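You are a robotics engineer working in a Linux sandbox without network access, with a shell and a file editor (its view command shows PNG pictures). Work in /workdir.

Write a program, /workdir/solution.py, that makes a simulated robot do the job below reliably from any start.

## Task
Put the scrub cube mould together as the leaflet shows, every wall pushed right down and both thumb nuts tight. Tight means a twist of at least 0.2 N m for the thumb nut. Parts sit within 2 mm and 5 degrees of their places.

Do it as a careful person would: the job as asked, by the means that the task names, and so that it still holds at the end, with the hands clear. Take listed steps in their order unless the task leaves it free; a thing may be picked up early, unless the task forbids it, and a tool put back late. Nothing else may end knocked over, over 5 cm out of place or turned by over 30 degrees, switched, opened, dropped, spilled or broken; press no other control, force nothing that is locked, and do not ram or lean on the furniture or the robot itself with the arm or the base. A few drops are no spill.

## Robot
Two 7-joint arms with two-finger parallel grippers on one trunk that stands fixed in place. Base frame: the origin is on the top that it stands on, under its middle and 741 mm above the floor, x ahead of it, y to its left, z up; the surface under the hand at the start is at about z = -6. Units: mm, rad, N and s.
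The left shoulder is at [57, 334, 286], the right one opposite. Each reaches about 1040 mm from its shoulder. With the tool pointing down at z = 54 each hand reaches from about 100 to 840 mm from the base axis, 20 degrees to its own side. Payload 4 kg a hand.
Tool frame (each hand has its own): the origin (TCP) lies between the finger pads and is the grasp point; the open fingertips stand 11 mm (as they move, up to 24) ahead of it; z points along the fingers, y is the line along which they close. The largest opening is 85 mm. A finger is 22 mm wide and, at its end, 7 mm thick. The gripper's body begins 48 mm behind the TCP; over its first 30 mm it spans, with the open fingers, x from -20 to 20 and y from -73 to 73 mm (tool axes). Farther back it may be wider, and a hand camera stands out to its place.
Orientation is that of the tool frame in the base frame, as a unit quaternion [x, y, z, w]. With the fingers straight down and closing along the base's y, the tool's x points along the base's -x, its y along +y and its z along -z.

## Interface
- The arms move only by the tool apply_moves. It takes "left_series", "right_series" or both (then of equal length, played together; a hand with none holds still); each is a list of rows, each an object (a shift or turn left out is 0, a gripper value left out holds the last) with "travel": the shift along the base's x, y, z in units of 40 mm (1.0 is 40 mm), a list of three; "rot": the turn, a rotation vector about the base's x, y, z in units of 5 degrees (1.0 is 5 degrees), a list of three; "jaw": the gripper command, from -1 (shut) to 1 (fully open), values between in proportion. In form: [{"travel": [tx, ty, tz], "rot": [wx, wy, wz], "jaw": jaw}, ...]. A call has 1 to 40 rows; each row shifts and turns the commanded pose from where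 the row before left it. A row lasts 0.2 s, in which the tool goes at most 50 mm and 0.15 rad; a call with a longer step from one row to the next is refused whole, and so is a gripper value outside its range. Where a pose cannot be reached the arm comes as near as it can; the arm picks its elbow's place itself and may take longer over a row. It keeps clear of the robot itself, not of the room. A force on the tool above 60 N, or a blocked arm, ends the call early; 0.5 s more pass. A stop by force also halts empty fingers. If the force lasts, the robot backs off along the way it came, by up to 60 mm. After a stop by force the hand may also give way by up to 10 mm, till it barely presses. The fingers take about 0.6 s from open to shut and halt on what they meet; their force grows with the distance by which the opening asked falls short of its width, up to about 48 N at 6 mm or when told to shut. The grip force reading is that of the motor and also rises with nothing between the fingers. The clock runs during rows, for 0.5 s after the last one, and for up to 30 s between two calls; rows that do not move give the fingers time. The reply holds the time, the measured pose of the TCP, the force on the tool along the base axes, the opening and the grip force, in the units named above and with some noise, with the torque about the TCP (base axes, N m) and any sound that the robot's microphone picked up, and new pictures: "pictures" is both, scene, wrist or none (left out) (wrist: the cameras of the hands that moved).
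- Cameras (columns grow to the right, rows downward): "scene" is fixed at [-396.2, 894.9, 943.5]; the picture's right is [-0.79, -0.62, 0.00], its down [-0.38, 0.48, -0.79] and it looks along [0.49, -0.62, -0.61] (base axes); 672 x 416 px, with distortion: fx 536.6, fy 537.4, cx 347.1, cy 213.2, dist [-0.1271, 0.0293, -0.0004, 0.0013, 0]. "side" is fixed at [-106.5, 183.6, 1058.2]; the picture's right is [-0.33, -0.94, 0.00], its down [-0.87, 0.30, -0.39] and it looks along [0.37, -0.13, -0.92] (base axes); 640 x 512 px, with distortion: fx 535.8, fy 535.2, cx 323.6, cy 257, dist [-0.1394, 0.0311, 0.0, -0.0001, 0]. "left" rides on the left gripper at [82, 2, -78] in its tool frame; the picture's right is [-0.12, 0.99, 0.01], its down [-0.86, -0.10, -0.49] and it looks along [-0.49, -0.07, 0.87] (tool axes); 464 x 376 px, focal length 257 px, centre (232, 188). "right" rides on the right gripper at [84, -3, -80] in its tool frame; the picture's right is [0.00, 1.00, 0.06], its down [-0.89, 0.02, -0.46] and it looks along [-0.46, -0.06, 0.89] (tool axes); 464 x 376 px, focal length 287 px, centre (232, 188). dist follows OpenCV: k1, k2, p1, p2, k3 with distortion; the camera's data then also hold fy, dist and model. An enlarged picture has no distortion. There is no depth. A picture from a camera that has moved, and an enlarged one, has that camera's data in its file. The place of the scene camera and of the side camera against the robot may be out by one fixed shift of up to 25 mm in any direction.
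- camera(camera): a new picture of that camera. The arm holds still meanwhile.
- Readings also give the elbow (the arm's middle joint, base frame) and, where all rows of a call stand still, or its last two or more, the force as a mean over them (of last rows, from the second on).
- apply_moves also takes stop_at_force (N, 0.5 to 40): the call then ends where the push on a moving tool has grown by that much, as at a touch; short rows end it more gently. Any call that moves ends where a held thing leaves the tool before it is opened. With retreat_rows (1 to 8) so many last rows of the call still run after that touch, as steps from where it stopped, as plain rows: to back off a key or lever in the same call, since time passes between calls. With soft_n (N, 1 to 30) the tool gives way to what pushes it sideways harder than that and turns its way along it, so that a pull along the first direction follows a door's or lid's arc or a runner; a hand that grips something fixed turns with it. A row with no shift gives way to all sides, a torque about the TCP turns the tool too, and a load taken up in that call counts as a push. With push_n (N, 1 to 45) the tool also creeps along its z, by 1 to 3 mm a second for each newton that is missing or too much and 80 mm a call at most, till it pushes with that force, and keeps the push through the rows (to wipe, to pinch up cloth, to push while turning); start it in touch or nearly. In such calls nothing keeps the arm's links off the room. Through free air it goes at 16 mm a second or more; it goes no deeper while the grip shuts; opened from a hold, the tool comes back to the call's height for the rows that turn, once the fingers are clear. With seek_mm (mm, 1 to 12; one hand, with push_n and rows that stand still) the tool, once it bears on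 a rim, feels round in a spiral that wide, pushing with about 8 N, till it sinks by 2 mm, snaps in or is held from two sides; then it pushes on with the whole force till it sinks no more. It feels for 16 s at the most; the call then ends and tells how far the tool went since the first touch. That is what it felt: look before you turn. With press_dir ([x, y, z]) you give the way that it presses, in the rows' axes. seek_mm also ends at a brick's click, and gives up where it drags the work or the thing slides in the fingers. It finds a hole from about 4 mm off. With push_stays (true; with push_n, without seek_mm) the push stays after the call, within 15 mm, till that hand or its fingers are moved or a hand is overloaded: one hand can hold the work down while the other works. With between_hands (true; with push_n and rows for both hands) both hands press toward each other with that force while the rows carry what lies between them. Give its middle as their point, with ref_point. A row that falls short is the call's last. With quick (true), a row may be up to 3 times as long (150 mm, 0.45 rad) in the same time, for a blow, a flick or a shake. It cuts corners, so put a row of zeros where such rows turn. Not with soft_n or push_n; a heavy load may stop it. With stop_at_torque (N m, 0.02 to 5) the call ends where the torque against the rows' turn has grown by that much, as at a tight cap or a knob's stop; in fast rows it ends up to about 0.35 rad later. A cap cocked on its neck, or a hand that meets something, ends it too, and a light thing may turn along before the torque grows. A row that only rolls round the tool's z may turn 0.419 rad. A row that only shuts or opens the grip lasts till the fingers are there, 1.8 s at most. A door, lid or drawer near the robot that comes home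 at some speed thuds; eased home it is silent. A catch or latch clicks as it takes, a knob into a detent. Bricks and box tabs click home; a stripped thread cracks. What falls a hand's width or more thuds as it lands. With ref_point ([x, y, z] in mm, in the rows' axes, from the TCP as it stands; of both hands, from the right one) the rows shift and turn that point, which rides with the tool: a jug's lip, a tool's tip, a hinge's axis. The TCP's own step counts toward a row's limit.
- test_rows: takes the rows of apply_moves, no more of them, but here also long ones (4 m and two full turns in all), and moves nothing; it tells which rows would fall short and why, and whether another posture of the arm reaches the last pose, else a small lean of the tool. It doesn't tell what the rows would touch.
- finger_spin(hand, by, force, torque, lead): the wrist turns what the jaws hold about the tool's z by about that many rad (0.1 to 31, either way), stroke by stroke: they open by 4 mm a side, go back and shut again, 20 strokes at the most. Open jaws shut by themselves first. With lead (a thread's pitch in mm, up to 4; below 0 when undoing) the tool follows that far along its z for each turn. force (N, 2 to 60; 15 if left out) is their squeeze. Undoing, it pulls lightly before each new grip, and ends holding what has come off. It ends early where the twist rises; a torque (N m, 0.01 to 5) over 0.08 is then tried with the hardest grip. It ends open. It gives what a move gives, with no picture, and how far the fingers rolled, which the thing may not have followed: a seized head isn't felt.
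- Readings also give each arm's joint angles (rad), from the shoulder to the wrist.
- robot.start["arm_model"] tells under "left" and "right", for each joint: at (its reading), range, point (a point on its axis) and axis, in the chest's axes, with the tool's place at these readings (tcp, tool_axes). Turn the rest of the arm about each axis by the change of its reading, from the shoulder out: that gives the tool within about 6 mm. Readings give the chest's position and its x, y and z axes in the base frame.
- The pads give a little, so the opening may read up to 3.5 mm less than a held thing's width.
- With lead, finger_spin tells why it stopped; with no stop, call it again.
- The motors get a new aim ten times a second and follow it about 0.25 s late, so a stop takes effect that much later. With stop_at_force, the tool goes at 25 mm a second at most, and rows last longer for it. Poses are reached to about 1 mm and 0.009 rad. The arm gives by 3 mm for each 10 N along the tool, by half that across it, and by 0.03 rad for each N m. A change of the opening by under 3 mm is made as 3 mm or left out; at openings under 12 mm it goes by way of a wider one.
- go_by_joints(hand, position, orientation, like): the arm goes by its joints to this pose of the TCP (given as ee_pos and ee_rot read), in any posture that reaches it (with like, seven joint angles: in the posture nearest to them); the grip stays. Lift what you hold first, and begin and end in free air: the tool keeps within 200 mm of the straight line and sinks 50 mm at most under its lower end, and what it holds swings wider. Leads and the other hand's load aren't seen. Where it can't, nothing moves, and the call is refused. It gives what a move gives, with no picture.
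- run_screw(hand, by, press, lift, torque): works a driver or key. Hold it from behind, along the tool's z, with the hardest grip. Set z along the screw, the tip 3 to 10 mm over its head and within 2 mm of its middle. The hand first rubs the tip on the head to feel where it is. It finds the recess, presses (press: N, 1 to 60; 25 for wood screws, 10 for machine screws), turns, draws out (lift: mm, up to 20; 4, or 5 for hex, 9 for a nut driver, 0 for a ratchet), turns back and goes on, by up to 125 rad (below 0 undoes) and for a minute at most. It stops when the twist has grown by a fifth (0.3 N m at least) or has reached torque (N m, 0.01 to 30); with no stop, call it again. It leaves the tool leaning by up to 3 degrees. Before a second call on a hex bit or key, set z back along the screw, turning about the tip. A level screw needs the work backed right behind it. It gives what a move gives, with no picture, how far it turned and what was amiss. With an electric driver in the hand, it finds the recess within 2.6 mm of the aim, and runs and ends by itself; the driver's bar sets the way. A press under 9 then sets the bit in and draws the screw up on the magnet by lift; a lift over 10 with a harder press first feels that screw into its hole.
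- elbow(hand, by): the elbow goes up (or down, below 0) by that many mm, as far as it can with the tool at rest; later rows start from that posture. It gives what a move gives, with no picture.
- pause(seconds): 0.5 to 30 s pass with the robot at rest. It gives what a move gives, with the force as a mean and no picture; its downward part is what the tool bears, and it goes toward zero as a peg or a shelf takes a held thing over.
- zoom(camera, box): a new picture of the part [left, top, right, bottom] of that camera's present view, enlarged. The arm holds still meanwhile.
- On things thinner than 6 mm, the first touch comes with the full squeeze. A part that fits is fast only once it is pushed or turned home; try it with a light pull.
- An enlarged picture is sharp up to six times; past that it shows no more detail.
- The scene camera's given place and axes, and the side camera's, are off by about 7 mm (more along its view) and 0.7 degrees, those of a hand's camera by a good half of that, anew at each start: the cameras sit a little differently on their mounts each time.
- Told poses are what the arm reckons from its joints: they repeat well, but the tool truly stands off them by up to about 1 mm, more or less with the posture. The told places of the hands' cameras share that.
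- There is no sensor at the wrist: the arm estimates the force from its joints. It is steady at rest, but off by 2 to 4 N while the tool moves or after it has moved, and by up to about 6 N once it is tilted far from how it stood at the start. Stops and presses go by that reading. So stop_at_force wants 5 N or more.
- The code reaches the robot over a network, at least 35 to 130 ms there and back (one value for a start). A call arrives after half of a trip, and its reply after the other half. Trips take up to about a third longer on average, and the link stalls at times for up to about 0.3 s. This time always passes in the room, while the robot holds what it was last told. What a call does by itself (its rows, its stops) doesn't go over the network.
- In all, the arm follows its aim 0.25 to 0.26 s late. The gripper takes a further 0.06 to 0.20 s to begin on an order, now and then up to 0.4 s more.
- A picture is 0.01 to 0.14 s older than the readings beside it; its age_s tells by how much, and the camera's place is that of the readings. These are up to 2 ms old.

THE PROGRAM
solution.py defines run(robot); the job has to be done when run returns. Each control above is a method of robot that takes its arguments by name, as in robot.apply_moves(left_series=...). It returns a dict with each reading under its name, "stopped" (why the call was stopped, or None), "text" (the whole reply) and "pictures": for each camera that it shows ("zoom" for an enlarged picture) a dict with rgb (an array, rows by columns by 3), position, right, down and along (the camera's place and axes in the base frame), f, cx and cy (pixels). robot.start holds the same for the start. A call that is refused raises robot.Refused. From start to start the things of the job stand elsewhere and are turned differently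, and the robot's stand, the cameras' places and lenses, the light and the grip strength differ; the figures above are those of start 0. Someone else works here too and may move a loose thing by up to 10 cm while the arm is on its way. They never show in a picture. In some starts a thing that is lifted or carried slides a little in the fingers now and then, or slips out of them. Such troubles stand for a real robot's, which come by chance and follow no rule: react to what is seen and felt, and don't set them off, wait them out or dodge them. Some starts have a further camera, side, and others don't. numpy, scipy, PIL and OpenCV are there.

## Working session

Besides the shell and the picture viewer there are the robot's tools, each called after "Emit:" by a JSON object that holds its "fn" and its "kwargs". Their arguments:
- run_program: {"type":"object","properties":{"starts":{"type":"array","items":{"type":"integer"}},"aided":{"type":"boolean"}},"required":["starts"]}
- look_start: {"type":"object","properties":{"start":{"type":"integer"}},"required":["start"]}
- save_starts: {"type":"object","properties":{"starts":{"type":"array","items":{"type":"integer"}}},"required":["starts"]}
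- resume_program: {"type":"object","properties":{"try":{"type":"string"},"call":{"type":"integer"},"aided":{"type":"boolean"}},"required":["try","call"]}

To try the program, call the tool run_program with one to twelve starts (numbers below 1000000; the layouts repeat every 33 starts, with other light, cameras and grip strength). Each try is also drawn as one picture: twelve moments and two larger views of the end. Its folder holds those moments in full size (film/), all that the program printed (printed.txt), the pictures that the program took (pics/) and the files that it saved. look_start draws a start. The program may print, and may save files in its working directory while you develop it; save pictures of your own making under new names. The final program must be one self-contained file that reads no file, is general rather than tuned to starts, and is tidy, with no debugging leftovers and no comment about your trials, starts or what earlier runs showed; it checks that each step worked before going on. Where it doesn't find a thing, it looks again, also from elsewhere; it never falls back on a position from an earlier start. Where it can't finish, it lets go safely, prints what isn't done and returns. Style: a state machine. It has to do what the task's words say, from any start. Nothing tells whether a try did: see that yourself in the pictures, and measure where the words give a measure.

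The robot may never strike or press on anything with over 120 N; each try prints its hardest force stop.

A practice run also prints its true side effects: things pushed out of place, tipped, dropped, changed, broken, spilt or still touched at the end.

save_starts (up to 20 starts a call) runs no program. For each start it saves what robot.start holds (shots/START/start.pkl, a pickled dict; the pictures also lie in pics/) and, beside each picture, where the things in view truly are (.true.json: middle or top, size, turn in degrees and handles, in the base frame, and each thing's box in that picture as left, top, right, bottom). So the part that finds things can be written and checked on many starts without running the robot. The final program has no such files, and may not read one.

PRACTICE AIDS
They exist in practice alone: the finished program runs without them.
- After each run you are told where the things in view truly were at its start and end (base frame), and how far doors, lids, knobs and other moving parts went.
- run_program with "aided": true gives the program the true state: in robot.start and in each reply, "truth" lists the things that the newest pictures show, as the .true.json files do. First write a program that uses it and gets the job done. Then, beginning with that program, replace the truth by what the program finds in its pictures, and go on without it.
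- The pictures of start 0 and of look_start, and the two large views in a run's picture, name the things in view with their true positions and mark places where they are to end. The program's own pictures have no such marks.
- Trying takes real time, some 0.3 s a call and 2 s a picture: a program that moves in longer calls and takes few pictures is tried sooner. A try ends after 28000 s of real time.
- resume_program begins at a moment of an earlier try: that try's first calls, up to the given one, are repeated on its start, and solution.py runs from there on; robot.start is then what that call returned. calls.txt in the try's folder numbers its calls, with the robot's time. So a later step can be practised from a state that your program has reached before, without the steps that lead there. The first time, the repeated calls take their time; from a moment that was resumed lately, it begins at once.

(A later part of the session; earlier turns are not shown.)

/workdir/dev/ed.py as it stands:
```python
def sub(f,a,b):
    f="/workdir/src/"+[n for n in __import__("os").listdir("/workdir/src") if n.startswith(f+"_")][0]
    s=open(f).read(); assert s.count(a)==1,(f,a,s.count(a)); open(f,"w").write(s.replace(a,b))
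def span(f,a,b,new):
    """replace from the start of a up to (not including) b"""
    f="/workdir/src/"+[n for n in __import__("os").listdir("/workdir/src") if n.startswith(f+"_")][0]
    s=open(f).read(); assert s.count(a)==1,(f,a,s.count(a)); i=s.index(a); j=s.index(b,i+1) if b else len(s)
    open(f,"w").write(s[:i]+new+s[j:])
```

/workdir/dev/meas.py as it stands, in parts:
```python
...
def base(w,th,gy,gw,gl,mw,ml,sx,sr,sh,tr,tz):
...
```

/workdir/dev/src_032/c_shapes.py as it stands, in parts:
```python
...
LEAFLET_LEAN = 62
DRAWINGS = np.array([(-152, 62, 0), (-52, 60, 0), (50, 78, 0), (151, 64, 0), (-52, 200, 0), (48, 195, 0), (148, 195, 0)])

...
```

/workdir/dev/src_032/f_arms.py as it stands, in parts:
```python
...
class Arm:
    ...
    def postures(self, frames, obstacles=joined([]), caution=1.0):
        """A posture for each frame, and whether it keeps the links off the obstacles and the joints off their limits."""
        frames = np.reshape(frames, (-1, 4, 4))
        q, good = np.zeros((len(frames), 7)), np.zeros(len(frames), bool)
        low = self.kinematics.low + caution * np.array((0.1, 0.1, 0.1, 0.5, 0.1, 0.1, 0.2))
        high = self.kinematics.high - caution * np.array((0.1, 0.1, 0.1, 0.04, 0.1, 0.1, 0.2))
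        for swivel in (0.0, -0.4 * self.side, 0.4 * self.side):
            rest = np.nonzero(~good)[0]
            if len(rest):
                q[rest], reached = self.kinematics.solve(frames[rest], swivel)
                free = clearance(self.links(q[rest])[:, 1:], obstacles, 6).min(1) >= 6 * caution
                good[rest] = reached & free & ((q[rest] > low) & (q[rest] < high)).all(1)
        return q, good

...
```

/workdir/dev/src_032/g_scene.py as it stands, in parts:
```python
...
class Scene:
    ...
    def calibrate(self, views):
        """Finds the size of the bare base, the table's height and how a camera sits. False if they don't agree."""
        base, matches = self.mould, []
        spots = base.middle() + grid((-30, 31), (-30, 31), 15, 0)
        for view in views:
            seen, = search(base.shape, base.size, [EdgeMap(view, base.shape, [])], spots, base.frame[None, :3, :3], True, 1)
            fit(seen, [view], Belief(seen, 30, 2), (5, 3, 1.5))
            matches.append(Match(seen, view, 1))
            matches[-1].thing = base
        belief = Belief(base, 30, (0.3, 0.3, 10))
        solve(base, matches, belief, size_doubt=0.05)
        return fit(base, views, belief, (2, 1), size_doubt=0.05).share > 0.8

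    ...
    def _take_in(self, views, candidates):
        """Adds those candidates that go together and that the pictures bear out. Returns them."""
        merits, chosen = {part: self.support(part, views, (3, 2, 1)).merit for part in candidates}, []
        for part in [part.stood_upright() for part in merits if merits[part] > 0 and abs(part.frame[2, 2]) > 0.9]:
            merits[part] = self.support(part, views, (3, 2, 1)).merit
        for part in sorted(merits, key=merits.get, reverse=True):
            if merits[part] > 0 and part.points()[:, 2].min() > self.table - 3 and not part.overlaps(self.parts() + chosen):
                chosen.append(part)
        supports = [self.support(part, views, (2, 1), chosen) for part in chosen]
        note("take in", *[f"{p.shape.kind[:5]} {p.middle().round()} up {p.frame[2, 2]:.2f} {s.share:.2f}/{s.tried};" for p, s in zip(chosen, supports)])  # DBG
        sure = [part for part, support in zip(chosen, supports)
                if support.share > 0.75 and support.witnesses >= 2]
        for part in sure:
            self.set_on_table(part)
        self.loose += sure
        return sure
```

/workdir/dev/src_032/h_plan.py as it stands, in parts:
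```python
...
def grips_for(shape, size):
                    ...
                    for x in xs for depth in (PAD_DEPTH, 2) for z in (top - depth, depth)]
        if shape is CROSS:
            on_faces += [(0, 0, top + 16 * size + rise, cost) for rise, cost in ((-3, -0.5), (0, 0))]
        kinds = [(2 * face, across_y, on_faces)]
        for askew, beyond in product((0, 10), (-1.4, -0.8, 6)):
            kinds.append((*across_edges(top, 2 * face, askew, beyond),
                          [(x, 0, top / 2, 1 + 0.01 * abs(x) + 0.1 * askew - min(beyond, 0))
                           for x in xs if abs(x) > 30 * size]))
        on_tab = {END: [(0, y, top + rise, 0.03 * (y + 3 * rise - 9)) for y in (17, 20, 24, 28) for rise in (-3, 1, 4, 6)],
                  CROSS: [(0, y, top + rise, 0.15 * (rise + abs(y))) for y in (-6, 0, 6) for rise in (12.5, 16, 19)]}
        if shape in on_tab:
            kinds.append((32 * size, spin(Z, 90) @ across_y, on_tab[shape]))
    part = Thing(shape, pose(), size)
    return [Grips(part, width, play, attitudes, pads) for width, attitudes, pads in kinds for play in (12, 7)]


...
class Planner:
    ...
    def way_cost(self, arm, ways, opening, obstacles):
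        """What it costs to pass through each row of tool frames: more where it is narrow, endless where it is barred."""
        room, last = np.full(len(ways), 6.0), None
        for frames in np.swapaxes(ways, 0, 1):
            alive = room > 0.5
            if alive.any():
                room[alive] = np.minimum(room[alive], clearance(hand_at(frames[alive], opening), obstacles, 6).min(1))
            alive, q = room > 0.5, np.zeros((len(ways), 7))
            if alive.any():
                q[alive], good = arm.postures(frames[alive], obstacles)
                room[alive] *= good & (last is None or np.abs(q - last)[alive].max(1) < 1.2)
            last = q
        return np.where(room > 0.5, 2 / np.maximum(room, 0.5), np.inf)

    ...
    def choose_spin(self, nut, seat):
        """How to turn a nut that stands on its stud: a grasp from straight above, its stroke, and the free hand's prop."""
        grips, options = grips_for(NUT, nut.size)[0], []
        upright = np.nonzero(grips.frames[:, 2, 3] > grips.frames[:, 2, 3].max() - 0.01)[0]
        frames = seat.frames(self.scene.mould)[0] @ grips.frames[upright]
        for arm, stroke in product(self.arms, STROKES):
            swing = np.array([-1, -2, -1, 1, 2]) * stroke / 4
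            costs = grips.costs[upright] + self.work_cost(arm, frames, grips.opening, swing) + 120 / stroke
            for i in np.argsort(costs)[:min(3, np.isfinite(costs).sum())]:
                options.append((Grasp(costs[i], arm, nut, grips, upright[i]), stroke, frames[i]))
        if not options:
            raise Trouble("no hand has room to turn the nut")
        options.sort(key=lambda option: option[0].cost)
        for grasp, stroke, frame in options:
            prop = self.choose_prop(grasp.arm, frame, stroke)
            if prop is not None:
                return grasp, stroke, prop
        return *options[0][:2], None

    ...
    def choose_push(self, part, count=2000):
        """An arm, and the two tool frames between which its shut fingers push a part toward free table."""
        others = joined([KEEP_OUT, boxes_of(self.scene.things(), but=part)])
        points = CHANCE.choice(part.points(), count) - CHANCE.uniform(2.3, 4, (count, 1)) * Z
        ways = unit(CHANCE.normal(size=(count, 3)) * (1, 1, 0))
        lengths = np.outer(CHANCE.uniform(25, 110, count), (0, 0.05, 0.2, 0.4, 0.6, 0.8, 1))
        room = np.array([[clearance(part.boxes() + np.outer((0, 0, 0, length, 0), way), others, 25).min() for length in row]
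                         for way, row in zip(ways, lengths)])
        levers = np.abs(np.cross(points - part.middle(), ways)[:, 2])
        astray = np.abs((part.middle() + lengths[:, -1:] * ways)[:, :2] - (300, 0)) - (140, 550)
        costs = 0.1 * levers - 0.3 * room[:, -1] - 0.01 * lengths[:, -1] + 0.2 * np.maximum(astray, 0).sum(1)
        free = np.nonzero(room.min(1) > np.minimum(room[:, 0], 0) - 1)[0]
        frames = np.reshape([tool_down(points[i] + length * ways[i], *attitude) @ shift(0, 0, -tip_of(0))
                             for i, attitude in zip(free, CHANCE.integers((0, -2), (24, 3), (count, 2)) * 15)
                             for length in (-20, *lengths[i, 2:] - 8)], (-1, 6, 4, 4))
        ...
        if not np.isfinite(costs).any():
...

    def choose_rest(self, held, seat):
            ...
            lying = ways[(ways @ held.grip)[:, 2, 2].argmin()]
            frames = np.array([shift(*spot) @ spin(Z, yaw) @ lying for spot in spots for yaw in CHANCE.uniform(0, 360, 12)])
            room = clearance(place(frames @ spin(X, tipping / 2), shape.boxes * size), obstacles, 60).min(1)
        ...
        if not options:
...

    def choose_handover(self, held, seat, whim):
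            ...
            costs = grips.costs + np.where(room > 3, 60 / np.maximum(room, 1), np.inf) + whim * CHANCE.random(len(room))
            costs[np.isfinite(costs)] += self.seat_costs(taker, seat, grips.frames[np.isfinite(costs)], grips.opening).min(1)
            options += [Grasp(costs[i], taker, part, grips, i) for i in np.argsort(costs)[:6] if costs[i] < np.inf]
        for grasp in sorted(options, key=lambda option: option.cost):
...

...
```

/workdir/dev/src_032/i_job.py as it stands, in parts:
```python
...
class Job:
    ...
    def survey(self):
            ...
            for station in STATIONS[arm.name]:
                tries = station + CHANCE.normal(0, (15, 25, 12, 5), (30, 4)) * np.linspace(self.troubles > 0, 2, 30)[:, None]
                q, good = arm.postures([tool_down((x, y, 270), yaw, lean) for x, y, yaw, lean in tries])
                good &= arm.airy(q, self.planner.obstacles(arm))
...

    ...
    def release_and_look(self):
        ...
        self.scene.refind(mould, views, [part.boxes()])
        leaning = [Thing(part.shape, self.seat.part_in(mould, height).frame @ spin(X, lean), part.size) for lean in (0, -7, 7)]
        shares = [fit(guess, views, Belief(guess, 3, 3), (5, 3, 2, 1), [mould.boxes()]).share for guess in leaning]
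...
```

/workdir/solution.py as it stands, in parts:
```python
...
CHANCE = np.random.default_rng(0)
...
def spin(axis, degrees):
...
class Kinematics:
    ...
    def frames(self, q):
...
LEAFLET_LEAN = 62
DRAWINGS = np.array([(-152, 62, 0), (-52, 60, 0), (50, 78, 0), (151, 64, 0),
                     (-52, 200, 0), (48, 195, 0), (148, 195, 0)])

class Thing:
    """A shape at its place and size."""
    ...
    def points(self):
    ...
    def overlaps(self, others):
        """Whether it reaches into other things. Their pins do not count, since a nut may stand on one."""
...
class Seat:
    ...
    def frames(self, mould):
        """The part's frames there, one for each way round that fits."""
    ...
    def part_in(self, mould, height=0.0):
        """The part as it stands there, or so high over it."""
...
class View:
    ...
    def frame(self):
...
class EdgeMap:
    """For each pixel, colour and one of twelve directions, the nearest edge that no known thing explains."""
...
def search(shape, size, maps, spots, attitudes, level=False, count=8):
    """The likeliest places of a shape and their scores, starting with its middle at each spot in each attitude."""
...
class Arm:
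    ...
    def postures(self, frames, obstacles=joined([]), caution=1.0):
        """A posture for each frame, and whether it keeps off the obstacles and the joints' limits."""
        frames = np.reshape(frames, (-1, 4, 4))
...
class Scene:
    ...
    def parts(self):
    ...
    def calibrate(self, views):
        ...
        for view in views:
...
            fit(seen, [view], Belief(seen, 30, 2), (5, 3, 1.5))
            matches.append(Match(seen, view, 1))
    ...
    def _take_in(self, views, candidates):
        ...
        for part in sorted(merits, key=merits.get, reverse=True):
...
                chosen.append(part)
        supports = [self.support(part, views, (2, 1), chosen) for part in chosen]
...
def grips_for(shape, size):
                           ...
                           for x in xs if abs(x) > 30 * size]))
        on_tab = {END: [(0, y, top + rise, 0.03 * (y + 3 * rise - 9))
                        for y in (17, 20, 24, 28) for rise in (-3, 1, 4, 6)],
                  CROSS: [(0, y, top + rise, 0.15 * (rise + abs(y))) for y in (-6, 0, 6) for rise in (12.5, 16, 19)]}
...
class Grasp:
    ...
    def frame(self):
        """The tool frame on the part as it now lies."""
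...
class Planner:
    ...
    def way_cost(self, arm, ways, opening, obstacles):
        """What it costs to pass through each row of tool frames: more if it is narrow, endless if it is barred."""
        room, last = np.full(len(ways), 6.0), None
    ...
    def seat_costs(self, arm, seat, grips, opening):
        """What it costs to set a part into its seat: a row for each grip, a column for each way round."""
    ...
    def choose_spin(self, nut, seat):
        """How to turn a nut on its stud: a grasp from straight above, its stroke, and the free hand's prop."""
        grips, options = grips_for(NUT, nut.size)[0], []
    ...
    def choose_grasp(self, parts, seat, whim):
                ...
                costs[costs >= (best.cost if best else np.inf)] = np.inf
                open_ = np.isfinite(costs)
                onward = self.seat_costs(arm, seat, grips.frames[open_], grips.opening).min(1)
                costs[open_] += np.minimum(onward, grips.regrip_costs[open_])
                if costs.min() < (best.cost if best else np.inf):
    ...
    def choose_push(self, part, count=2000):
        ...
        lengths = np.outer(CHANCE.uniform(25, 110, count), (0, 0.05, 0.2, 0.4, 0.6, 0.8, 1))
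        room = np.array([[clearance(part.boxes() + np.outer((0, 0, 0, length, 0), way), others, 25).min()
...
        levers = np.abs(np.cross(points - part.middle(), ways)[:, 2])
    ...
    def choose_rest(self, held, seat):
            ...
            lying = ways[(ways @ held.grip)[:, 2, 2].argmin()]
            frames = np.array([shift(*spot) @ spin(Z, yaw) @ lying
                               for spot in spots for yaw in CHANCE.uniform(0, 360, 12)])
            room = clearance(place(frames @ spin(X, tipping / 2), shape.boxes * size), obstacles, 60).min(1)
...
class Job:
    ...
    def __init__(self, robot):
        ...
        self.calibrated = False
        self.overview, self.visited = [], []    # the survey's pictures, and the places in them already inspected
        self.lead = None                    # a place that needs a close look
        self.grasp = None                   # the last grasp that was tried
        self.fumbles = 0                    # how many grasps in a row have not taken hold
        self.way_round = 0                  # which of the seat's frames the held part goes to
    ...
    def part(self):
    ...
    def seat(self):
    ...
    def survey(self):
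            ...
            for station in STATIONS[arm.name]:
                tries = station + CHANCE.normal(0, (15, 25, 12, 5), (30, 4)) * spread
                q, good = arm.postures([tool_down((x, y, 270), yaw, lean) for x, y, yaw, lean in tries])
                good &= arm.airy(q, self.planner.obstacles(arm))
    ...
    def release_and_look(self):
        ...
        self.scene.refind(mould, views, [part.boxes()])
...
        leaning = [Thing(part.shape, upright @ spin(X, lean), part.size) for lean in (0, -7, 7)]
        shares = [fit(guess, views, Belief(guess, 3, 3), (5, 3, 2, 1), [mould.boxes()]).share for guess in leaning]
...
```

```bash
cd /workdir/dev && python - <<'EOF'
from ed import *
sub('c','''DRAWINGS = np.array([(-152, 62, 0), (-52, 60, 0), (50, 78, 0), (151, 64, 0), (-52, 200, 0), (48, 195, 0), (148, 195, 0)])''',
'''DRAWINGS = np.array([(-152, 62, 0), (-52, 60, 0), (50, 78, 0), (151, 64, 0),
                     (-52, 200, 0), (48, 195, 0), (148, 195, 0)])''')
sub('f','A posture for each frame, and whether it keeps the links off the obstacles and the joints off their limits.','A posture for each frame, and whether it keeps off the obstacles and the joints\' limits.')
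sub('g','''            seen, = search(base.shape, base.size, [EdgeMap(view, base.shape, [])], spots, base.frame[None, :3, :3], True, 1)
''','''            maps = [EdgeMap(view, base.shape, [])]
            seen, = search(base.shape, base.size, maps, spots, base.frame[None, :3, :3], True, 1)
''')
sub('g','''            if merits[part] > 0 and part.points()[:, 2].min() > self.table - 3 and not part.overlaps(self.parts() + chosen):
''','''            sunken = part.points()[:, 2].min() <= self.table - 3
            if merits[part] > 0 and not sunken and not part.overlaps(self.parts() + chosen):
''')
sub('h','''0.03 * (y + 3 * rise - 9)) for y in (17, 20, 24, 28) for rise in (-3, 1, 4, 6)],''','''0.03 * (y + 3 * rise - 9))
                        for y in (17, 20, 24, 28) for rise in (-3, 1, 4, 6)],''')
sub('h','What it costs to pass through each row of tool frames: more where it is narrow, endless where it is barred.','What it costs to pass through each row of tool frames: more if it is narrow, endless if it is barred.')
sub('h',"How to turn a nut that stands on its stud: a grasp from straight above, its stroke, and the free hand's prop.","How to turn a nut on its stud: a grasp from straight above, its stroke, and the free hand's prop.")
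sub('h','''others, 25).min() for length in row]
                         for way, row in zip(ways, lengths)])''','''others, 25).min()
                          for length in row] for way, row in zip(ways, lengths)])''')
sub('h','''spin(Z, yaw) @ lying for spot in spots for yaw in CHANCE.uniform(0, 360, 12)])''','''spin(Z, yaw) @ lying
                               for spot in spots for yaw in CHANCE.uniform(0, 360, 12)])''')
sub('h','''            costs[np.isfinite(costs)] += self.seat_costs(taker, seat, grips.frames[np.isfinite(costs)], grips.opening).min(1)
''','''            open_ = np.isfinite(costs)
            costs[open_] += self.seat_costs(taker, seat, grips.frames[open_], grips.opening).min(1)
''')
sub('i','''        self.overview, self.visited = [], []
        for arm in self.arms:
            self.planner.park''','''        self.overview, self.visited = [], []
        spread = np.linspace(self.troubles > 0, 2, 30)[:, None]
        for arm in self.arms:
            self.planner.park''')
sub('i','''(30, 4)) * np.linspace(self.troubles > 0, 2, 30)[:, None]
                q, good''','''(30, 4)) * spread
                q, good''')
sub('i','''Thing(part.shape, self.seat.part_in(mould, height).frame @ spin(X, lean), part.size) for lean in (0, -7, 7)]''','''Thing(part.shape, upright @ spin(X, lean), part.size) for lean in (0, -7, 7)]''')
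sub('i','''        leaning = [Thing(''','''        upright = self.seat.part_in(mould, height).frame
        leaning = [Thing(''')
EOF
cd /workdir && python dev/build.py --clean && python dev/lint.py; awk 'length>120{print FNR": "length}' solution.py; python -c "import solution"; rm -rf __pycache__; cp -r src dev/src_033; cp solution.py dev/solution_033_clean.py; md5sum solution.py
```

```text
unused globals {'run'}
698cf59211329f303b161e3ac1865e3d  solution.py
```

Emit:
{"fn": "run_program", "kwargs": {"starts": [198,199,200,201,203,207,210,211,212,217,223,224]}}

```text
start 198: the program ran to its end; ended at 1571 s after 737 calls; force stops 0; side effects: none; picture: runs/033_start198/film.png
truly, at the start (base frame, mm): mould base middle [208.0, 40.0, 28.0], turned -108.0 degrees; side wall middle [368.0, 427.0, 23.0], turned 87.0 degrees; long divider middle [314.0, 427.0, 23.0], turned 85.0 degrees; side wall middle [410.0, 425.0, 23.0], turned 87.0 degrees; cross divider middle [230.0, -133.0, 27.0], turned 168.0 degrees; cross divider middle [223.0, -176.0, 27.0], turned 167.0 degrees; cross divider middle [220.0, -201.0, 27.0], turned 173.0 degrees; end wall middle [213.0, -258.0, 20.0], turned 173.0 degrees; end wall middle [232.0, -381.0, 1.0], turned 128.0 degrees; thumb nut middle [280.0, 458.0, 9.0], turned 165.0 degrees; thumb nut middle [264.0, 304.0, 1.0], turned 81.0 degrees; wall board middle [340.0, 428.0, 2.0], turned -93.0 degrees; mould leaflet middle [536.0, -22.0, 126.0], turned -90.0 degrees; divider board middle [218.0, -220.0, 12.0], turned -97.0 degrees; lilac sampler box left lid wing middle [515.0, 300.0, 660.0], turned to 0.0 degrees (shut 90.0, open 0.0); lilac sampler box left back ear middle [498.0, 220.0, 660.0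], turned to 0.0 degrees (shut 90.0, open 0.0)
truly, at the end (base frame, mm): mould base middle [200.0, 41.0, 28.0], turned -106.0 degrees; side wall middle [167.0, 50.0, 27.0], turned 74.0 degrees; long divider middle [200.0, 41.0, 27.0], turned -106.0 degrees; side wall middle [233.0, 31.0, 27.0], turned 74.0 degrees; cross divider middle [200.0, 41.0, 38.0], turned 164.0 degrees; cross divider middle [191.0, 12.0, 38.0], turned 164.0 degrees; cross divider middle [208.0, 70.0, 38.0], turned 164.0 degrees; end wall middle [178.0, -35.0, 31.0], turned 164.0 degrees; end wall middle [222.0, 117.0, 31.0], turned -16.0 degrees; thumb nut middle [224.0, 125.0, 57.0], turned -124.0 degrees; thumb nut middle [176.0, -43.0, 57.0], turned -67.0 degrees; washcloth middle [356.0, 636.0, 12.0], its own corners [[254.0, 650.0, -3.0], [341.0, 581.0, -3.0], [522.0, 661.0, -3.0], [316.0, 739.0, -1.0]], 38% lying open; wall board middle [340.0, 428.0, 2.0], turned -93.0 degrees
truly, parts that move: lilac sampler box left lid wing turns from 90 (shut) to 0 (open) degrees: 0 at the start, 0 to 0 on the way, 0 at the end; lilac sampler box left back ear turns from 90 (shut) to 0 (open) degrees: 0 at the start, 0 to 0 on the way, 0 at the end; lilac sampler box left side turns from 90 (shut) to 0 (open) degrees: 0 at the start, 0 to 0 on the way, 0 at the end
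pick: the left arm was stopped: stopped in row 1 (left hand): the held thing left the tool; the commanded pose is now the measured one
carry: the left arm was stopped: stopped (left hand): the held thing left the tool; the commanded pose is now the measured one
carry: the left arm was stopped: stopped (left hand): the held thing left the tool; the commanded pose is now the measured one
pick: the right arm was stopped: stopped in row 4 (right hand): the held thing left the tool; the commanded pose is now the measured one
The mould is put together and both nuts are tight.

start 199: the program ran to its end; ended at 1457 s after 719 calls; force stops 0; side effects: none; picture: runs/033_start199/film.png
truly, at the start (base frame, mm): mould base middle [229.0, 63.0, 29.0], turned 132.0 degrees; side wall middle [317.0, 402.0, 24.0], turned 85.0 degrees; long divider middle [289.0, 407.0, 24.0], turned 90.0 degrees; side wall middle [362.0, 398.0, 24.0], turned 85.0 degrees; cross divider middle [250.0, -147.0, 28.0], turned -168.0 degrees; cross divider middle [250.0, -192.0, 28.0], turned -168.0 degrees; cross divider middle [261.0, -222.0, 28.0], turned -167.0 degrees; end wall middle [275.0, -283.0, 20.0], turned -167.0 degrees; end wall middle [296.0, -398.0, 13.0], turned 13.0 degrees; thumb nut middle [198.0, 440.0, 8.0], turned -154.0 degrees; thumb nut middle [193.0, 359.0, 8.0], turned -160.0 degrees; mould leaflet middle [549.0, -27.0, 124.0], turned -104.0 degrees; divider board middle [266.0, -242.0, 12.0], turned -77.0 degrees; wall board middle [286.0, 405.0, 1.0], turned -95.0 degrees; lilac sampler box left back ear middle [493.0, 235.0, 658.0], turned to 0.0 degrees (shut 90.0, open 0.0)
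truly, at the end (base frame, mm): mould base middle [230.0, 63.0, 29.0], turned 132.0 degrees; side wall middle [203.0, 38.0, 28.0], turned -48.0 degrees; long divider middle [230.0, 63.0, 28.0], turned -48.0 degrees; side wall middle [258.0, 88.0, 28.0], turned -48.0 degrees; cross divider middle [252.0, 38.0, 40.0], turned -138.0 degrees; cross divider middle [230.0, 63.0, 40.0], turned -138.0 degrees; cross divider middle [208.0, 88.0, 40.0], turned -138.0 degrees; end wall middle [288.0, -1.0, 32.0], turned -138.0 degrees; end wall middle [173.0, 127.0, 32.0], turned 41.0 degrees; thumb nut middle [167.0, 134.0, 60.0], turned -70.0 degrees; thumb nut middle [293.0, -7.0, 60.0], turned 47.0 degrees; washcloth middle [308.0, 634.0, 10.0], its own corners [[205.0, 637.0, -5.0], [299.0, 578.0, -5.0], [471.0, 676.0, -5.0], [257.0, 732.0, -3.0]], 38% lying open; wall board middle [286.0, 405.0, 1.0], turned -95.0 degrees; divider board middle [266.0, -241.0, 12.0], turned -77.0 degrees
truly, parts that move: lilac sampler box left back ear turns from 90 (shut) to 0 (open) degrees: 0 at the start, 0 to 0 on the way, 0 at the end; lilac sampler box left side turns from 90 (shut) to 0 (open) degrees: 0 at the start, 0 to 0 on the way, 0 at the end
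The mould is put together and both nuts are tight.

start 200: the program ran to its end; ended at 1314 s after 612 calls; force stops 0; side effects: none; picture: runs/033_start200/film.png
truly, at the start (base frame, mm): mould base middle [225.0, 126.0, 30.0], turned 24.0 degrees; side wall middle [289.0, 495.0, 25.0], turned 104.0 degrees; long divider middle [248.0, 485.0, 25.0], turned 104.0 degrees; side wall middle [329.0, 505.0, 25.0], turned 104.0 degrees; cross divider middle [214.0, -94.0, 29.0], turned -174.0 degrees; cross divider middle [220.0, -116.0, 29.0], turned -173.0 degrees; cross divider middle [222.0, -177.0, 29.0], turned -174.0 degrees; end wall middle [164.0, -258.0, 8.0], turned 168.0 degrees; end wall middle [259.0, -323.0, 4.0], turned -5.0 degrees; thumb nut middle [132.0, 450.0, 3.0], turned -8.0 degrees; thumb nut middle [167.0, 344.0, 3.0], turned 43.0 degrees; mould leaflet middle [542.0, 26.0, 128.0], turned -92.0 degrees; washcloth middle [262.0, 678.0, 14.0], its own corners [[160.0, 683.0, -2.0], [252.0, 621.0, -2.0], [426.0, 716.0, -2.0], [214.0, 777.0, 1.0]], 38% lying open; wall board middle [262.0, 488.0, 4.0], turned -76.0 degrees; divider board middle [224.0, -196.0, 14.0], turned -84.0 degrees
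truly, at the end (base frame, mm): mould base middle [227.0, 127.0, 30.0], turned 23.0 degrees; side wall middle [240.0, 96.0, 29.0], turned 23.0 degrees; long divider middle [227.0, 127.0, 29.0], turned 23.0 degrees; side wall middle [213.0, 159.0, 29.0], turned 23.0 degrees; cross divider middle [199.0, 115.0, 40.0], turned 113.0 degrees; cross divider middle [255.0, 139.0, 40.0], turned -67.0 degrees; cross divider middle [227.0, 127.0, 40.0], turned -67.0 degrees; end wall middle [300.0, 158.0, 32.0], turned -67.0 degrees; end wall middle [154.0, 97.0, 32.0], turned 113.0 degrees; thumb nut middle [307.0, 161.0, 58.0], turned 130.0 degrees; thumb nut middle [147.0, 93.0, 58.0], turned 165.0 degrees; washcloth middle [262.0, 678.0, 14.0], its own corners [[160.0, 683.0, -2.0], [252.0, 621.0, -2.0], [426.0, 716.0, -2.0], [214.0, 777.0, 1.0]], 38% lying open; wall board middle [262.0, 488.0, 4.0], turned -75.0 degrees
truly, parts that move: lilac sampler box left side turns from 90 (shut) to 0 (open) degrees: 0 at the start, 0 to 0 on the way, 0 at the end; lilac sampler box left back ear turns from 90 (shut) to 0 (open) degrees: 0 at the start, 0 to 0 on the way, 0 at the end; lilac sampler box left lid wing turns from 90 (shut) to 0 (open) degrees: 0 at the start, 0 to 0 on the way, 0 at the end
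The mould is put together and both nuts are tight.

start 201: the program ran to its end; ended at 1532 s after 658 calls; force stops 0; side effects: none; picture: runs/033_start201/film.png
truly, at the start (base frame, mm): mould base middle [236.0, -222.0, 33.0], turned -167.0 degrees; side wall middle [347.0, 176.0, 28.0], turned 98.0 degrees; long divider middle [305.0, 171.0, 28.0], turned 98.0 degrees; side wall middle [388.0, 182.0, 28.0], turned 98.0 degrees; cross divider middle [199.0, -342.0, 32.0], turned 177.0 degrees; cross divider middle [197.0, -384.0, 32.0], turned 177.0 degrees; cross divider middle [195.0, -425.0, 32.0], turned 177.0 degrees; end wall middle [193.0, -483.0, 25.0], turned 177.0 degrees; end wall middle [127.0, -566.0, 7.0], turned -11.0 degrees; thumb nut middle [272.0, 181.0, 14.0], turned -24.0 degrees; thumb nut middle [187.0, 120.0, 6.0], turned 143.0 degrees; mould leaflet middle [542.0, -308.0, 131.0], turned -101.0 degrees; divider board middle [194.0, -444.0, 17.0], turned -93.0 degrees; lilac sampler box middle [553.0, -100.0, 665.0], turned -6.0 degrees; lilac sampler box left side middle [455.0, -89.0, 665.0], turned to 0.0 degrees (shut 90.0, open 0.0); lilac sampler box front wall middle [544.0, -182.0, 665.0], turned to -0.0 degrees (shut 90.0, open 0.0)
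truly, at the end (base frame, mm): mould base middle [240.0, -220.0, 33.0], turned -167.0 degrees; side wall middle [247.0, -254.0, 32.0], turned 13.0 degrees; long divider middle [240.0, -220.0, 32.0], turned 12.0 degrees; side wall middle [232.0, -186.0, 32.0], turned 13.0 degrees; cross divider middle [240.0, -220.0, 43.0], turned -77.0 degrees; cross divider middle [210.0, -227.0, 43.0], turned -77.0 degrees; cross divider middle [270.0, -213.0, 43.0], turned -77.0 degrees; end wall middle [162.0, -238.0, 36.0], turned 103.0 degrees; end wall middle [317.0, -202.0, 36.0], turned -77.0 degrees; thumb nut middle [326.0, -201.0, 62.0], turned 26.0 degrees; thumb nut middle [155.0, -239.0, 62.0], turned 171.0 degrees; divider board middle [194.0, -444.0, 17.0], turned -93.0 degrees; washcloth middle [334.0, 413.0, 17.0], its own corners [[233.0, 430.0, 2.0], [317.0, 359.0, 2.0], [501.0, 433.0, 2.0], [297.0, 517.0, 4.0]], 38% lying open; jar lid middle [86.0, 831.0, 218.0], turned -8.0 degrees; scrub jar middle [86.0, 831.0, 193.0], turned -8.0 degrees; jar lid middle [94.0, 917.0, 218.0], turned -2.0 degrees
truly, parts that move: lilac sampler box left side turns from 90 (shut) to 0 (open) degrees: 0 at the start, 0 to 0 on the way, 0 at the end; lilac sampler box front wall turns from 90 (shut) to 0 (open) degrees: -0 at the start, -0 to -0 on the way, -0 at the end; lilac sampler box left back ear turns from 90 (shut) to 0 (open) degrees: 0 at the start, 0 to 0 on the way, 0 at the end; lilac sampler box left front ear turns from 90 (shut) to 0 (open) degrees: -0 at the start, -0 to -0 on the way, -0 at the end
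pick: the left arm was stopped: stopped in row 3 (left hand): the held thing left the tool; the commanded pose is now the measured one
The mould is put together and both nuts are tight.

start 203: the program ran to its end; ended at 1654 s after 735 calls; force stops 0; side effects: none; picture: runs/033_start203/film.png
truly, at the start (base frame, mm): mould base middle [221.0, -121.0, 33.0], turned -74.0 degrees; side wall middle [276.0, 244.0, 29.0], turned 102.0 degrees; long divider middle [207.0, 231.0, 29.0], turned 100.0 degrees; side wall middle [318.0, 253.0, 29.0], turned 102.0 degrees; cross divider middle [211.0, -297.0, 33.0], turned -168.0 degrees; cross divider middle [220.0, -340.0, 33.0], turned -168.0 degrees; cross divider middle [229.0, -383.0, 33.0], turned -168.0 degrees; end wall middle [242.0, -441.0, 25.0], turned -168.0 degrees; end wall middle [314.0, -549.0, 6.0], turned 120.0 degrees; thumb nut middle [135.0, 214.0, 10.0], turned -80.0 degrees; thumb nut middle [240.0, 149.0, 13.0], turned -41.0 degrees; mould leaflet middle [508.0, -230.0, 130.0], turned -74.0 degrees; divider board middle [233.0, -402.0, 17.0], turned -78.0 degrees; lilac sampler box left front ear middle [464.0, -97.0, 664.0], turned to -0.0 degrees (shut 90.0, open 0.0); lilac sampler box left side middle [462.0, -12.0, 664.0], turned to 0.0 degrees (shut 90.0, open 0.0); lilac sampler box front wall middle [562.0, -93.0, 664.0], turned to -0.0 degrees (shut 90.0, open 0.0)
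truly, at the end (base frame, mm): mould base middle [220.0, -121.0, 33.0], turned -74.0 degrees; side wall middle [186.0, -131.0, 33.0], turned 106.0 degrees; long divider middle [220.0, -120.0, 33.0], turned 106.0 degrees; side wall middle [255.0, -111.0, 33.0], turned 106.0 degrees; cross divider middle [220.0, -121.0, 44.0], turned -164.0 degrees; cross divider middle [229.0, -151.0, 44.0], turned -164.0 degrees; cross divider middle [212.0, -90.0, 44.0], turned -164.0 degrees; end wall middle [243.0, -200.0, 36.0], turned -164.0 degrees; end wall middle [198.0, -41.0, 36.0], turned 16.0 degrees; thumb nut middle [195.0, -33.0, 64.0], turned -147.0 degrees; thumb nut middle [245.0, -209.0, 64.0], turned 136.0 degrees; washcloth middle [278.0, 471.0, 16.0], its own corners [[176.0, 475.0, 1.0], [268.0, 415.0, 1.0], [441.0, 512.0, 1.0], [228.0, 570.0, 3.0]], 38% lying open; divider board middle [233.0, -401.0, 17.0], turned -78.0 degrees; wall board middle [247.0, 238.0, 6.0], turned -78.0 degrees
truly, parts that move: lilac sampler box left front ear turns from 90 (shut) to 0 (open) degrees: -0 at the start, -0 to -0 on the way, -0 at the end; lilac sampler box left side turns from 90 (shut) to 0 (open) degrees: 0 at the start, 0 to 0 on the way, 0 at the end; lilac sampler box front wall turns from 90 (shut) to 0 (open) degrees: -0 at the start, -0 to -0 on the way, -0 at the end
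The mould is put together and both nuts are tight.

start 207: the program ran to its end; ended at 1344 s after 619 calls; force stops 0; side effects: none; picture: runs/033_start207/film.png
truly, at the start (base frame, mm): mould base middle [218.0, -14.0, 28.0], turned -80.0 degrees; side wall middle [299.0, 327.0, 23.0], turned 94.0 degrees; long divider middle [240.0, 344.0, 23.0], turned 95.0 degrees; side wall middle [343.0, 331.0, 23.0], turned 94.0 degrees; cross divider middle [284.0, -198.0, 27.0], turned -176.0 degrees; cross divider middle [283.0, -273.0, 27.0], turned -175.0 degrees; cross divider middle [286.0, -303.0, 27.0], turned -174.0 degrees; end wall middle [293.0, -365.0, 19.0], turned -174.0 degrees; end wall middle [370.0, -438.0, 1.0], turned -154.0 degrees; thumb nut middle [158.0, 348.0, 4.0], turned -80.0 degrees; thumb nut middle [185.0, 205.0, -1.0], turned -144.0 degrees; divider board middle [288.0, -323.0, 11.0], turned -84.0 degrees; mould leaflet middle [611.0, -57.0, 124.0], turned -93.0 degrees; wall board middle [269.0, 325.0, 0.0], turned -86.0 degrees
truly, at the end (base frame, mm): mould base middle [218.0, -14.0, 28.0], turned -80.0 degrees; side wall middle [182.0, -21.0, 27.0], turned -80.0 degrees; long divider middle [218.0, -14.0, 27.0], turned 100.0 degrees; side wall middle [254.0, -8.0, 27.0], turned 100.0 degrees; cross divider middle [224.0, -46.0, 39.0], turned -170.0 degrees; cross divider middle [213.0, 18.0, 39.0], turned -170.0 degrees; cross divider middle [218.0, -14.0, 39.0], turned -170.0 degrees; end wall middle [233.0, -98.0, 31.0], turned -170.0 degrees; end wall middle [203.0, 69.0, 31.0], turned 10.0 degrees; thumb nut middle [202.0, 78.0, 59.0], turned 138.0 degrees; thumb nut middle [234.0, -106.0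, 59.0], turned -148.0 degrees; washcloth middle [282.0, 558.0, 10.0], its own corners [[179.0, 556.0, -6.0], [276.0, 501.0, -6.0], [442.0, 609.0, -6.0], [226.0, 653.0, -3.0]], 38% lying open; wall board middle [269.0, 325.0, 0.0], turned -86.0 degrees; divider board middle [288.0, -323.0, 11.0], turned -84.0 degrees
The mould is put together and both nuts are tight.

start 210: the program ran to its end; ended at 2350 s after 1139 calls; force stops 0; side effects: none; picture: runs/033_start210/film.png
truly, at the start (base frame, mm): mould base middle [209.0, -35.0, 30.0], turned -82.0 degrees; side wall middle [313.0, 235.0, 25.0], turned 82.0 degrees; long divider middle [284.0, 235.0, 25.0], turned 76.0 degrees; side wall middle [356.0, 228.0, 25.0], turned 82.0 degrees; cross divider middle [241.0, -316.0, 29.0], turned 172.0 degrees; cross divider middle [234.0, -359.0, 29.0], turned 172.0 degrees; cross divider middle [228.0, -402.0, 29.0], turned 172.0 degrees; end wall middle [220.0, -461.0, 21.0], turned 172.0 degrees; end wall middle [139.0, -566.0, 0.0], turned 171.0 degrees; thumb nut middle [211.0, 267.0, 10.0], turned 82.0 degrees; thumb nut middle [231.0, 229.0, 10.0], turned -53.0 degrees; mould leaflet middle [568.0, -163.0, 127.0], turned -95.0 degrees; lilac sampler box left side middle [466.0, -38.0, 661.0], turned to 0.0 degrees (shut 90.0, open 0.0); divider board middle [226.0, -421.0, 14.0], turned -98.0 degrees
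truly, at the end (base frame, mm): mould base middle [209.0, -35.0, 30.0], turned -82.0 degrees; side wall middle [174.0, -41.0, 29.0], turned 98.0 degrees; long divider middle [209.0, -35.0, 29.0], turned 98.0 degrees; side wall middle [244.0, -30.0, 29.0], turned 98.0 degrees; cross divider middle [209.0, -36.0, 40.0], turned -172.0 degrees; cross divider middle [204.0, -4.0, 40.0], turned -172.0 degrees; cross divider middle [214.0, -67.0, 40.0], turned -172.0 degrees; end wall middle [221.0, -116.0, 33.0], turned -172.0 degrees; end wall middle [197.0, 46.0, 33.0], turned 8.0 degrees; thumb nut middle [-51.0, 47.0, 2.0], turned 101.0 degrees; thumb nut middle [222.0, -125.0, 60.0], turned 29.0 degrees; wall board middle [285.0, 239.0, 3.0], turned -98.0 degrees; divider board middle [226.0, -421.0, 14.0], turned -98.0 degrees; mould leaflet middle [568.0, -163.0, 127.0], turned -95.0 degrees; washcloth middle [312.0, 456.0, 13.0], its own corners [[211.0, 466.0, -3.0], [300.0, 400.0, -3.0], [478.0, 486.0, -3.0], [269.0, 557.0, 0.0]], 38% lying open
truly, parts that move: lilac sampler box left side turns from 90 (shut) to 0 (open) degrees: 0 at the start, 0 to 0 on the way, 0 at the end
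pick: the left arm was stopped: stopped in row 4 (left hand): the held thing left the tool; the commanded pose is now the measured one
carry: the right arm was stopped: stopped (right hand): the held thing left the tool; the commanded pose is now the measured one
find: no thumb nut has been found
find: no thumb nut has been found
find: no thumb nut has been found
find: no thumb nut has been found
find: no thumb nut has been found
find: no thumb nut has been found
find: no thumb nut has been found
find: no thumb nut has been found
Not done: thumb nut

start 211: the program ran to its end; ended at 1611 s after 780 calls; force stops 0; side effects: none; picture: runs/033_start211/film.png
truly, at the start (base frame, mm): mould base middle [198.0, 21.0, 29.0], turned -177.0 degrees; side wall middle [304.0, 436.0, 24.0], turned 88.0 degrees; long divider middle [275.0, 439.0, 24.0], turned 88.0 degrees; side wall middle [348.0, 435.0, 24.0], turned -92.0 degrees; cross divider middle [248.0, -113.0, 28.0], turned -179.0 degrees; cross divider middle [250.0, -175.0, 28.0], turned 172.0 degrees; cross divider middle [250.0, -201.0, 28.0], turned -179.0 degrees; end wall middle [194.0, -287.0, 6.0], turned 155.0 degrees; end wall middle [282.0, -390.0, -2.0], turned 179.0 degrees; thumb nut middle [206.0, 441.0, 9.0], turned -86.0 degrees; thumb nut middle [226.0, 355.0, 9.0], turned -154.0 degrees; wall board middle [274.0, 437.0, 2.0], turned -92.0 degrees; mould leaflet middle [544.0, -54.0, 126.0], turned -85.0 degrees; divider board middle [251.0, -221.0, 13.0], turned -89.0 degrees; lilac sampler box left lid wing middle [476.0, 336.0, 659.0], turned to 0.0 degrees (shut 90.0, open 0.0)
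truly, at the end (base frame, mm): mould base middle [199.0, 21.0, 29.0], turned -178.0 degrees; side wall middle [198.0, 57.0, 28.0], turned 2.0 degrees; long divider middle [199.0, 21.0, 28.0], turned 2.0 degrees; side wall middle [200.0, -16.0, 28.0], turned -178.0 degrees; cross divider middle [199.0, 21.0, 40.0], turned -88.0 degrees; cross divider middle [167.0, 20.0, 40.0], turned -88.0 degrees; cross divider middle [232.0, 22.0, 40.0], turned -88.0 degrees; end wall middle [283.0, 23.0, 32.0], turned -88.0 degrees; end wall middle [116.0, 18.0, 32.0], turned 92.0 degrees; thumb nut middle [292.0, 24.0, 60.0], turned 155.0 degrees; thumb nut middle [107.0, 18.0, 60.0], turned -113.0 degrees; washcloth middle [284.0, 655.0, 11.0], its own corners [[182.0, 659.0, -4.0], [275.0, 599.0, -4.0], [447.0, 696.0, -4.0], [235.0, 754.0, -2.0]], 38% lying open; wall board middle [274.0, 437.0, 2.0], turned -92.0 degrees
truly, parts that move: lilac sampler box left lid wing turns from 90 (shut) to 0 (open) degrees: 0 at the start, 0 to 0 on the way, 0 at the end
calibrate: the base has not been found
calibrate: the base has not been found
The mould is put together and both nuts are tight.

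start 212: the program ran to its end; ended at 1427 s after 648 calls; force stops 0; side effects: none; picture: runs/033_start212/film.png
truly, at the start (base frame, mm): mould base middle [236.0, 41.0, 33.0], turned 116.0 degrees; side wall middle [292.0, 367.0, 28.0], turned 86.0 degrees; long divider middle [246.0, 386.0, 28.0], turned 85.0 degrees; side wall middle [354.0, 357.0, 28.0], turned 86.0 degrees; cross divider middle [281.0, -146.0, 32.0], turned -175.0 degrees; cross divider middle [294.0, -177.0, 32.0], turned -174.0 degrees; cross divider middle [290.0, -236.0, 32.0], turned -175.0 degrees; end wall middle [296.0, -298.0, 24.0], turned -175.0 degrees; end wall middle [323.0, -426.0, 17.0], turned 17.0 degrees; thumb nut middle [200.0, 420.0, 12.0], turned 79.0 degrees; thumb nut middle [231.0, 288.0, 12.0], turned 85.0 degrees; mould leaflet middle [524.0, 8.0, 129.0], turned -102.0 degrees; wall board middle [279.0, 363.0, 5.0], turned -94.0 degrees; divider board middle [292.0, -256.0, 16.0], turned -85.0 degrees
truly, at the end (base frame, mm): mould base middle [236.0, 41.0, 33.0], turned 116.0 degrees; side wall middle [203.0, 24.0, 33.0], turned -64.0 degrees; long divider middle [236.0, 40.0, 32.0], turned 116.0 degrees; side wall middle [269.0, 56.0, 33.0], turned -64.0 degrees; cross divider middle [251.0, 11.0, 44.0], turned -154.0 degrees; cross divider middle [236.0, 40.0, 44.0], turned -154.0 degrees; cross divider middle [222.0, 70.0, 44.0], turned -154.0 degrees; end wall middle [274.0, -37.0, 36.0], turned -154.0 degrees; end wall middle [199.0, 117.0, 36.0], turned 26.0 degrees; thumb nut middle [195.0, 125.0, 64.0], turned 149.0 degrees; thumb nut middle [278.0, -44.0, 64.0], turned -75.0 degrees; washcloth middle [262.0,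 620.0, 15.0], its own corners [[160.0, 617.0, -1.0], [257.0, 563.0, -1.0], [422.0, 673.0, -1.0], [205.0, 715.0, 2.0]], 38% lying open; wall board middle [279.0, 363.0, 5.0], turned -94.0 degrees; divider board middle [292.0, -256.0, 16.0], turned -85.0 degrees
The mould is put together and both nuts are tight.

start 217: the program ran to its end; ended at 1601 s after 777 calls; force stops 0; side effects: none; picture: runs/033_start217/film.png
truly, at the start (base frame, mm): mould base middle [190.0, 62.0, 31.0], turned 7.0 degrees; side wall middle [281.0, 409.0, 26.0], turned 90.0 degrees; long divider middle [233.0, 409.0, 26.0], turned 90.0 degrees; side wall middle [328.0, 409.0, 26.0], turned 90.0 degrees; cross divider middle [218.0, -110.0, 30.0], turned -171.0 degrees; cross divider middle [222.0, -175.0, 30.0], turned -178.0 degrees; cross divider middle [232.0, -204.0, 30.0], turned -171.0 degrees; end wall middle [243.0, -269.0, 22.0], turned -171.0 degrees; end wall middle [185.0, -349.0, 7.0], turned -93.0 degrees; thumb nut middle [199.0, 422.0, 9.0], turned -99.0 degrees; thumb nut middle [199.0, 372.0, 9.0], turned 46.0 degrees; mould leaflet middle [517.0, 50.0, 125.0], turned -84.0 degrees; divider board middle [236.0, -225.0, 13.0], turned -81.0 degrees; wall board middle [249.0, 409.0, 2.0], turned -90.0 degrees; lilac sampler box left back ear middle [471.0, 254.0, 659.0], turned to 0.0 degrees (shut 90.0, open 0.0); lilac sampler box left lid wing middle [483.0, 335.0, 659.0], turned to 0.0 degrees (shut 90.0, open 0.0)
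truly, at the end (base frame, mm): mould base middle [190.0, 62.0, 31.0], turned 7.0 degrees; side wall middle [185.0, 101.0, 30.0], turned 7.0 degrees; long divider middle [191.0, 62.0, 30.0], turned -173.0 degrees; side wall middle [195.0, 23.0, 30.0], turned 7.0 degrees; cross divider middle [225.0, 66.0, 43.0], turned -83.0 degrees; cross divider middle [190.0, 62.0, 43.0], turned -83.0 degrees; cross divider middle [156.0, 58.0, 43.0], turned 97.0 degrees; end wall middle [101.0, 51.0, 34.0], turned 97.0 degrees; end wall middle [280.0, 73.0, 34.0], turned -83.0 degrees; thumb nut middle [92.0, 50.0, 64.0], turned 167.0 degrees; thumb nut middle [289.0, 74.0, 64.0], turned 130.0 degrees; washcloth middle [303.0, 661.0, 11.0], its own corners [[201.0, 669.0, -5.0], [292.0, 605.0, -5.0], [468.0, 696.0, -5.0], [257.0, 761.0, -3.0]], 38% lying open; wall board middle [249.0, 409.0, 2.0], turned -90.0 degrees; divider board middle [236.0, -225.0, 13.0], turned -81.0 degrees
truly, parts that move: lilac sampler box left back ear turns from 90 (shut) to 0 (open) degrees: 0 at the start, 0 to 0 on the way, 0 at the end; lilac sampler box left lid wing turns from 90 (shut) to 0 (open) degrees: 0 at the start, 0 to 0 on the way, 0 at the end; lilac sampler box left front ear turns from 90 (shut) to 0 (open) degrees: -0 at the start, -0 to -0 on the way, -0 at the end; lilac sampler box left side turns from 90 (shut) to 0 (open) degrees: 0 at the start, 0 to 0 on the way, 0 at the end; lilac sampler box inner wall turns from 90 (shut) to 0 (open) degrees: 0 at the start, 0 to 0 on the way, 0 at the end; lilac sampler box back wall turns from 90 (shut) to 0 (open) degrees: -0 at the start, -0 to -0 on the way, -0 at the end
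pick: the left arm was stopped: stopped in row 3 (left hand): the held thing left the tool; the commanded pose is now the measured one
lay_down: the left arm was stopped: stopped (left hand): the held thing left the tool; the commanded pose is now the measured one
The mould is put together and both nuts are tight.

start 223: the program ran to its end; ended at 1611 s after 790 calls; force stops 0; side effects: none; picture: runs/033_start223/film.png
truly, at the start (base frame, mm): mould base middle [206.0, -12.0, 33.0], turned 8.0 degrees; side wall middle [296.0, 330.0, 28.0], turned 111.0 degrees; long divider middle [253.0, 313.0, 28.0], turned 111.0 degrees; side wall middle [338.0, 346.0, 28.0], turned 111.0 degrees; cross divider middle [265.0, -235.0, 32.0], turned -166.0 degrees; cross divider middle [276.0, -279.0, 32.0], turned -166.0 degrees; cross divider middle [300.0, -299.0, 32.0], turned -171.0 degrees; end wall middle [302.0, -384.0, 24.0], turned -166.0 degrees; end wall middle [351.0, -454.0, 10.0], turned 13.0 degrees; thumb nut middle [184.0, 354.0, 12.0], turned 96.0 degrees; thumb nut middle [258.0, 224.0, 12.0], turned -114.0 degrees; mould leaflet middle [548.0, -22.0, 128.0], turned -76.0 degrees; divider board middle [292.0, -343.0, 16.0], turned -76.0 degrees; lilac sampler box left front ear middle [494.0, -10.0, 662.0], turned to -0.0 degrees (shut 90.0, open 0.0); lilac sampler box left side middle [487.0, 75.0, 662.0], turned to 0.0 degrees (shut 90.0, open 0.0); lilac sampler box left back ear middle [480.0, 157.0, 662.0], turned to 0.0 degrees (shut 90.0, open 0.0)
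truly, at the end (base frame, mm): mould base middle [206.0, -10.0, 33.0], turned 7.0 degrees; side wall middle [202.0, 27.0, 32.0], turned 7.0 degrees; long divider middle [206.0, -10.0, 32.0], turned -173.0 degrees; side wall middle [211.0, -47.0, 32.0], turned 7.0 degrees; cross divider middle [207.0, -10.0, 44.0], turned -83.0 degrees; cross divider middle [240.0, -6.0, 44.0], turned -83.0 degrees; cross divider middle [174.0, -14.0, 44.0], turned -83.0 degrees; end wall middle [121.0, -20.0, 36.0], turned 97.0 degrees; end wall middle [292.0, 1.0, 36.0], turned -83.0 degrees; thumb nut middle [301.0, 2.0, 64.0], turned 125.0 degrees; thumb nut middle [112.0, -22.0, 64.0], turned -92.0 degrees; washcloth middle [271.0, 544.0, 14.0], its own corners [[168.0, 541.0, -1.0], [265.0, 487.0, -1.0], [431.0, 596.0, -1.0], [214.0, 639.0, 1.0]], 38% lying open; divider board middle [292.0, -343.0, 16.0], turned -76.0 degrees; wall board middle [267.0, 319.0, 5.0], turned -69.0 degrees
truly, parts that move: lilac sampler box left front ear turns from 90 (shut) to 0 (open) degrees: -0 at the start, -0 to -0 on the way, -0 at the end; lilac sampler box left side turns from 90 (shut) to 0 (open) degrees: 0 at the start, 0 to 0 on the way, 0 at the end; lilac sampler box left back ear turns from 90 (shut) to 0 (open) degrees: 0 at the start, 0 to 0 on the way, 0 at the end
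The mould is put together and both nuts are tight.

start 224: the program ran to its end; ended at 1888 s after 965 calls; force stops 0; side effects: none; picture: runs/033_start224/film.png
truly, at the start (base frame, mm): mould base middle [190.0, -67.0, 33.0], turned 24.0 degrees; side wall middle [289.0, 211.0, 29.0], turned 86.0 degrees; long divider middle [248.0, 214.0, 29.0], turned 86.0 degrees; side wall middle [331.0, 208.0, 29.0], turned 86.0 degrees; cross divider middle [173.0, -336.0, 32.0], turned -178.0 degrees; cross divider middle [187.0, -362.0, 32.0], turned 178.0 degrees; cross divider middle [186.0, -404.0, 32.0], turned 178.0 degrees; end wall middle [184.0, -461.0, 25.0], turned 178.0 degrees; end wall middle [153.0, -530.0, 12.0], turned -5.0 degrees; thumb nut middle [189.0, 255.0, 14.0], turned 83.0 degrees; thumb nut middle [155.0, 114.0, 6.0], turned 45.0 degrees; mould leaflet middle [540.0, -269.0, 132.0], turned -85.0 degrees; divider board middle [185.0, -422.0, 18.0], turned -92.0 degrees; wall board middle [262.0, 213.0, 7.0], turned -94.0 degrees
truly, at the end (base frame, mm): mould base middle [190.0, -66.0, 33.0], turned 25.0 degrees; side wall middle [176.0, -35.0, 32.0], turned 25.0 degrees; long divider middle [190.0, -66.0, 32.0], turned -155.0 degrees; side wall middle [205.0, -97.0, 32.0], turned 25.0 degrees; cross divider middle [218.0, -53.0, 44.0], turned 115.0 degrees; cross divider middle [163.0, -79.0, 44.0], turned -65.0 degrees; cross divider middle [191.0, -66.0, 44.0], turned -65.0 degrees; end wall middle [119.0, -99.0, 36.0], turned 115.0 degrees; end wall middle [262.0, -32.0, 36.0], turned -65.0 degrees; thumb nut middle [111.0, -103.0, 62.0], turned -148.0 degrees; thumb nut middle [269.0, -29.0,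 62.0], turned -162.0 degrees; washcloth middle [294.0, 448.0, 17.0], its own corners [[193.0, 459.0, 2.0], [281.0, 392.0, 2.0], [460.0, 478.0, 2.0], [251.0, 550.0, 4.0]], 38% lying open; divider board middle [185.0, -422.0, 18.0], turned -92.0 degrees; mould leaflet middle [540.0, -269.0, 132.0], turned -85.0 degrees
pick: the left arm was stopped: stopped in row 4 (left hand): the held thing left the tool; the commanded pose is now the measured one
carry: the right arm was stopped: stopped (right hand): the held thing left the tool; the commanded pose is now the measured one
steady: the left arm finds no free way
tighten: the nut is not tight yet
steady: the left arm finds no free way
The mould is put together and both nuts are tight.
```

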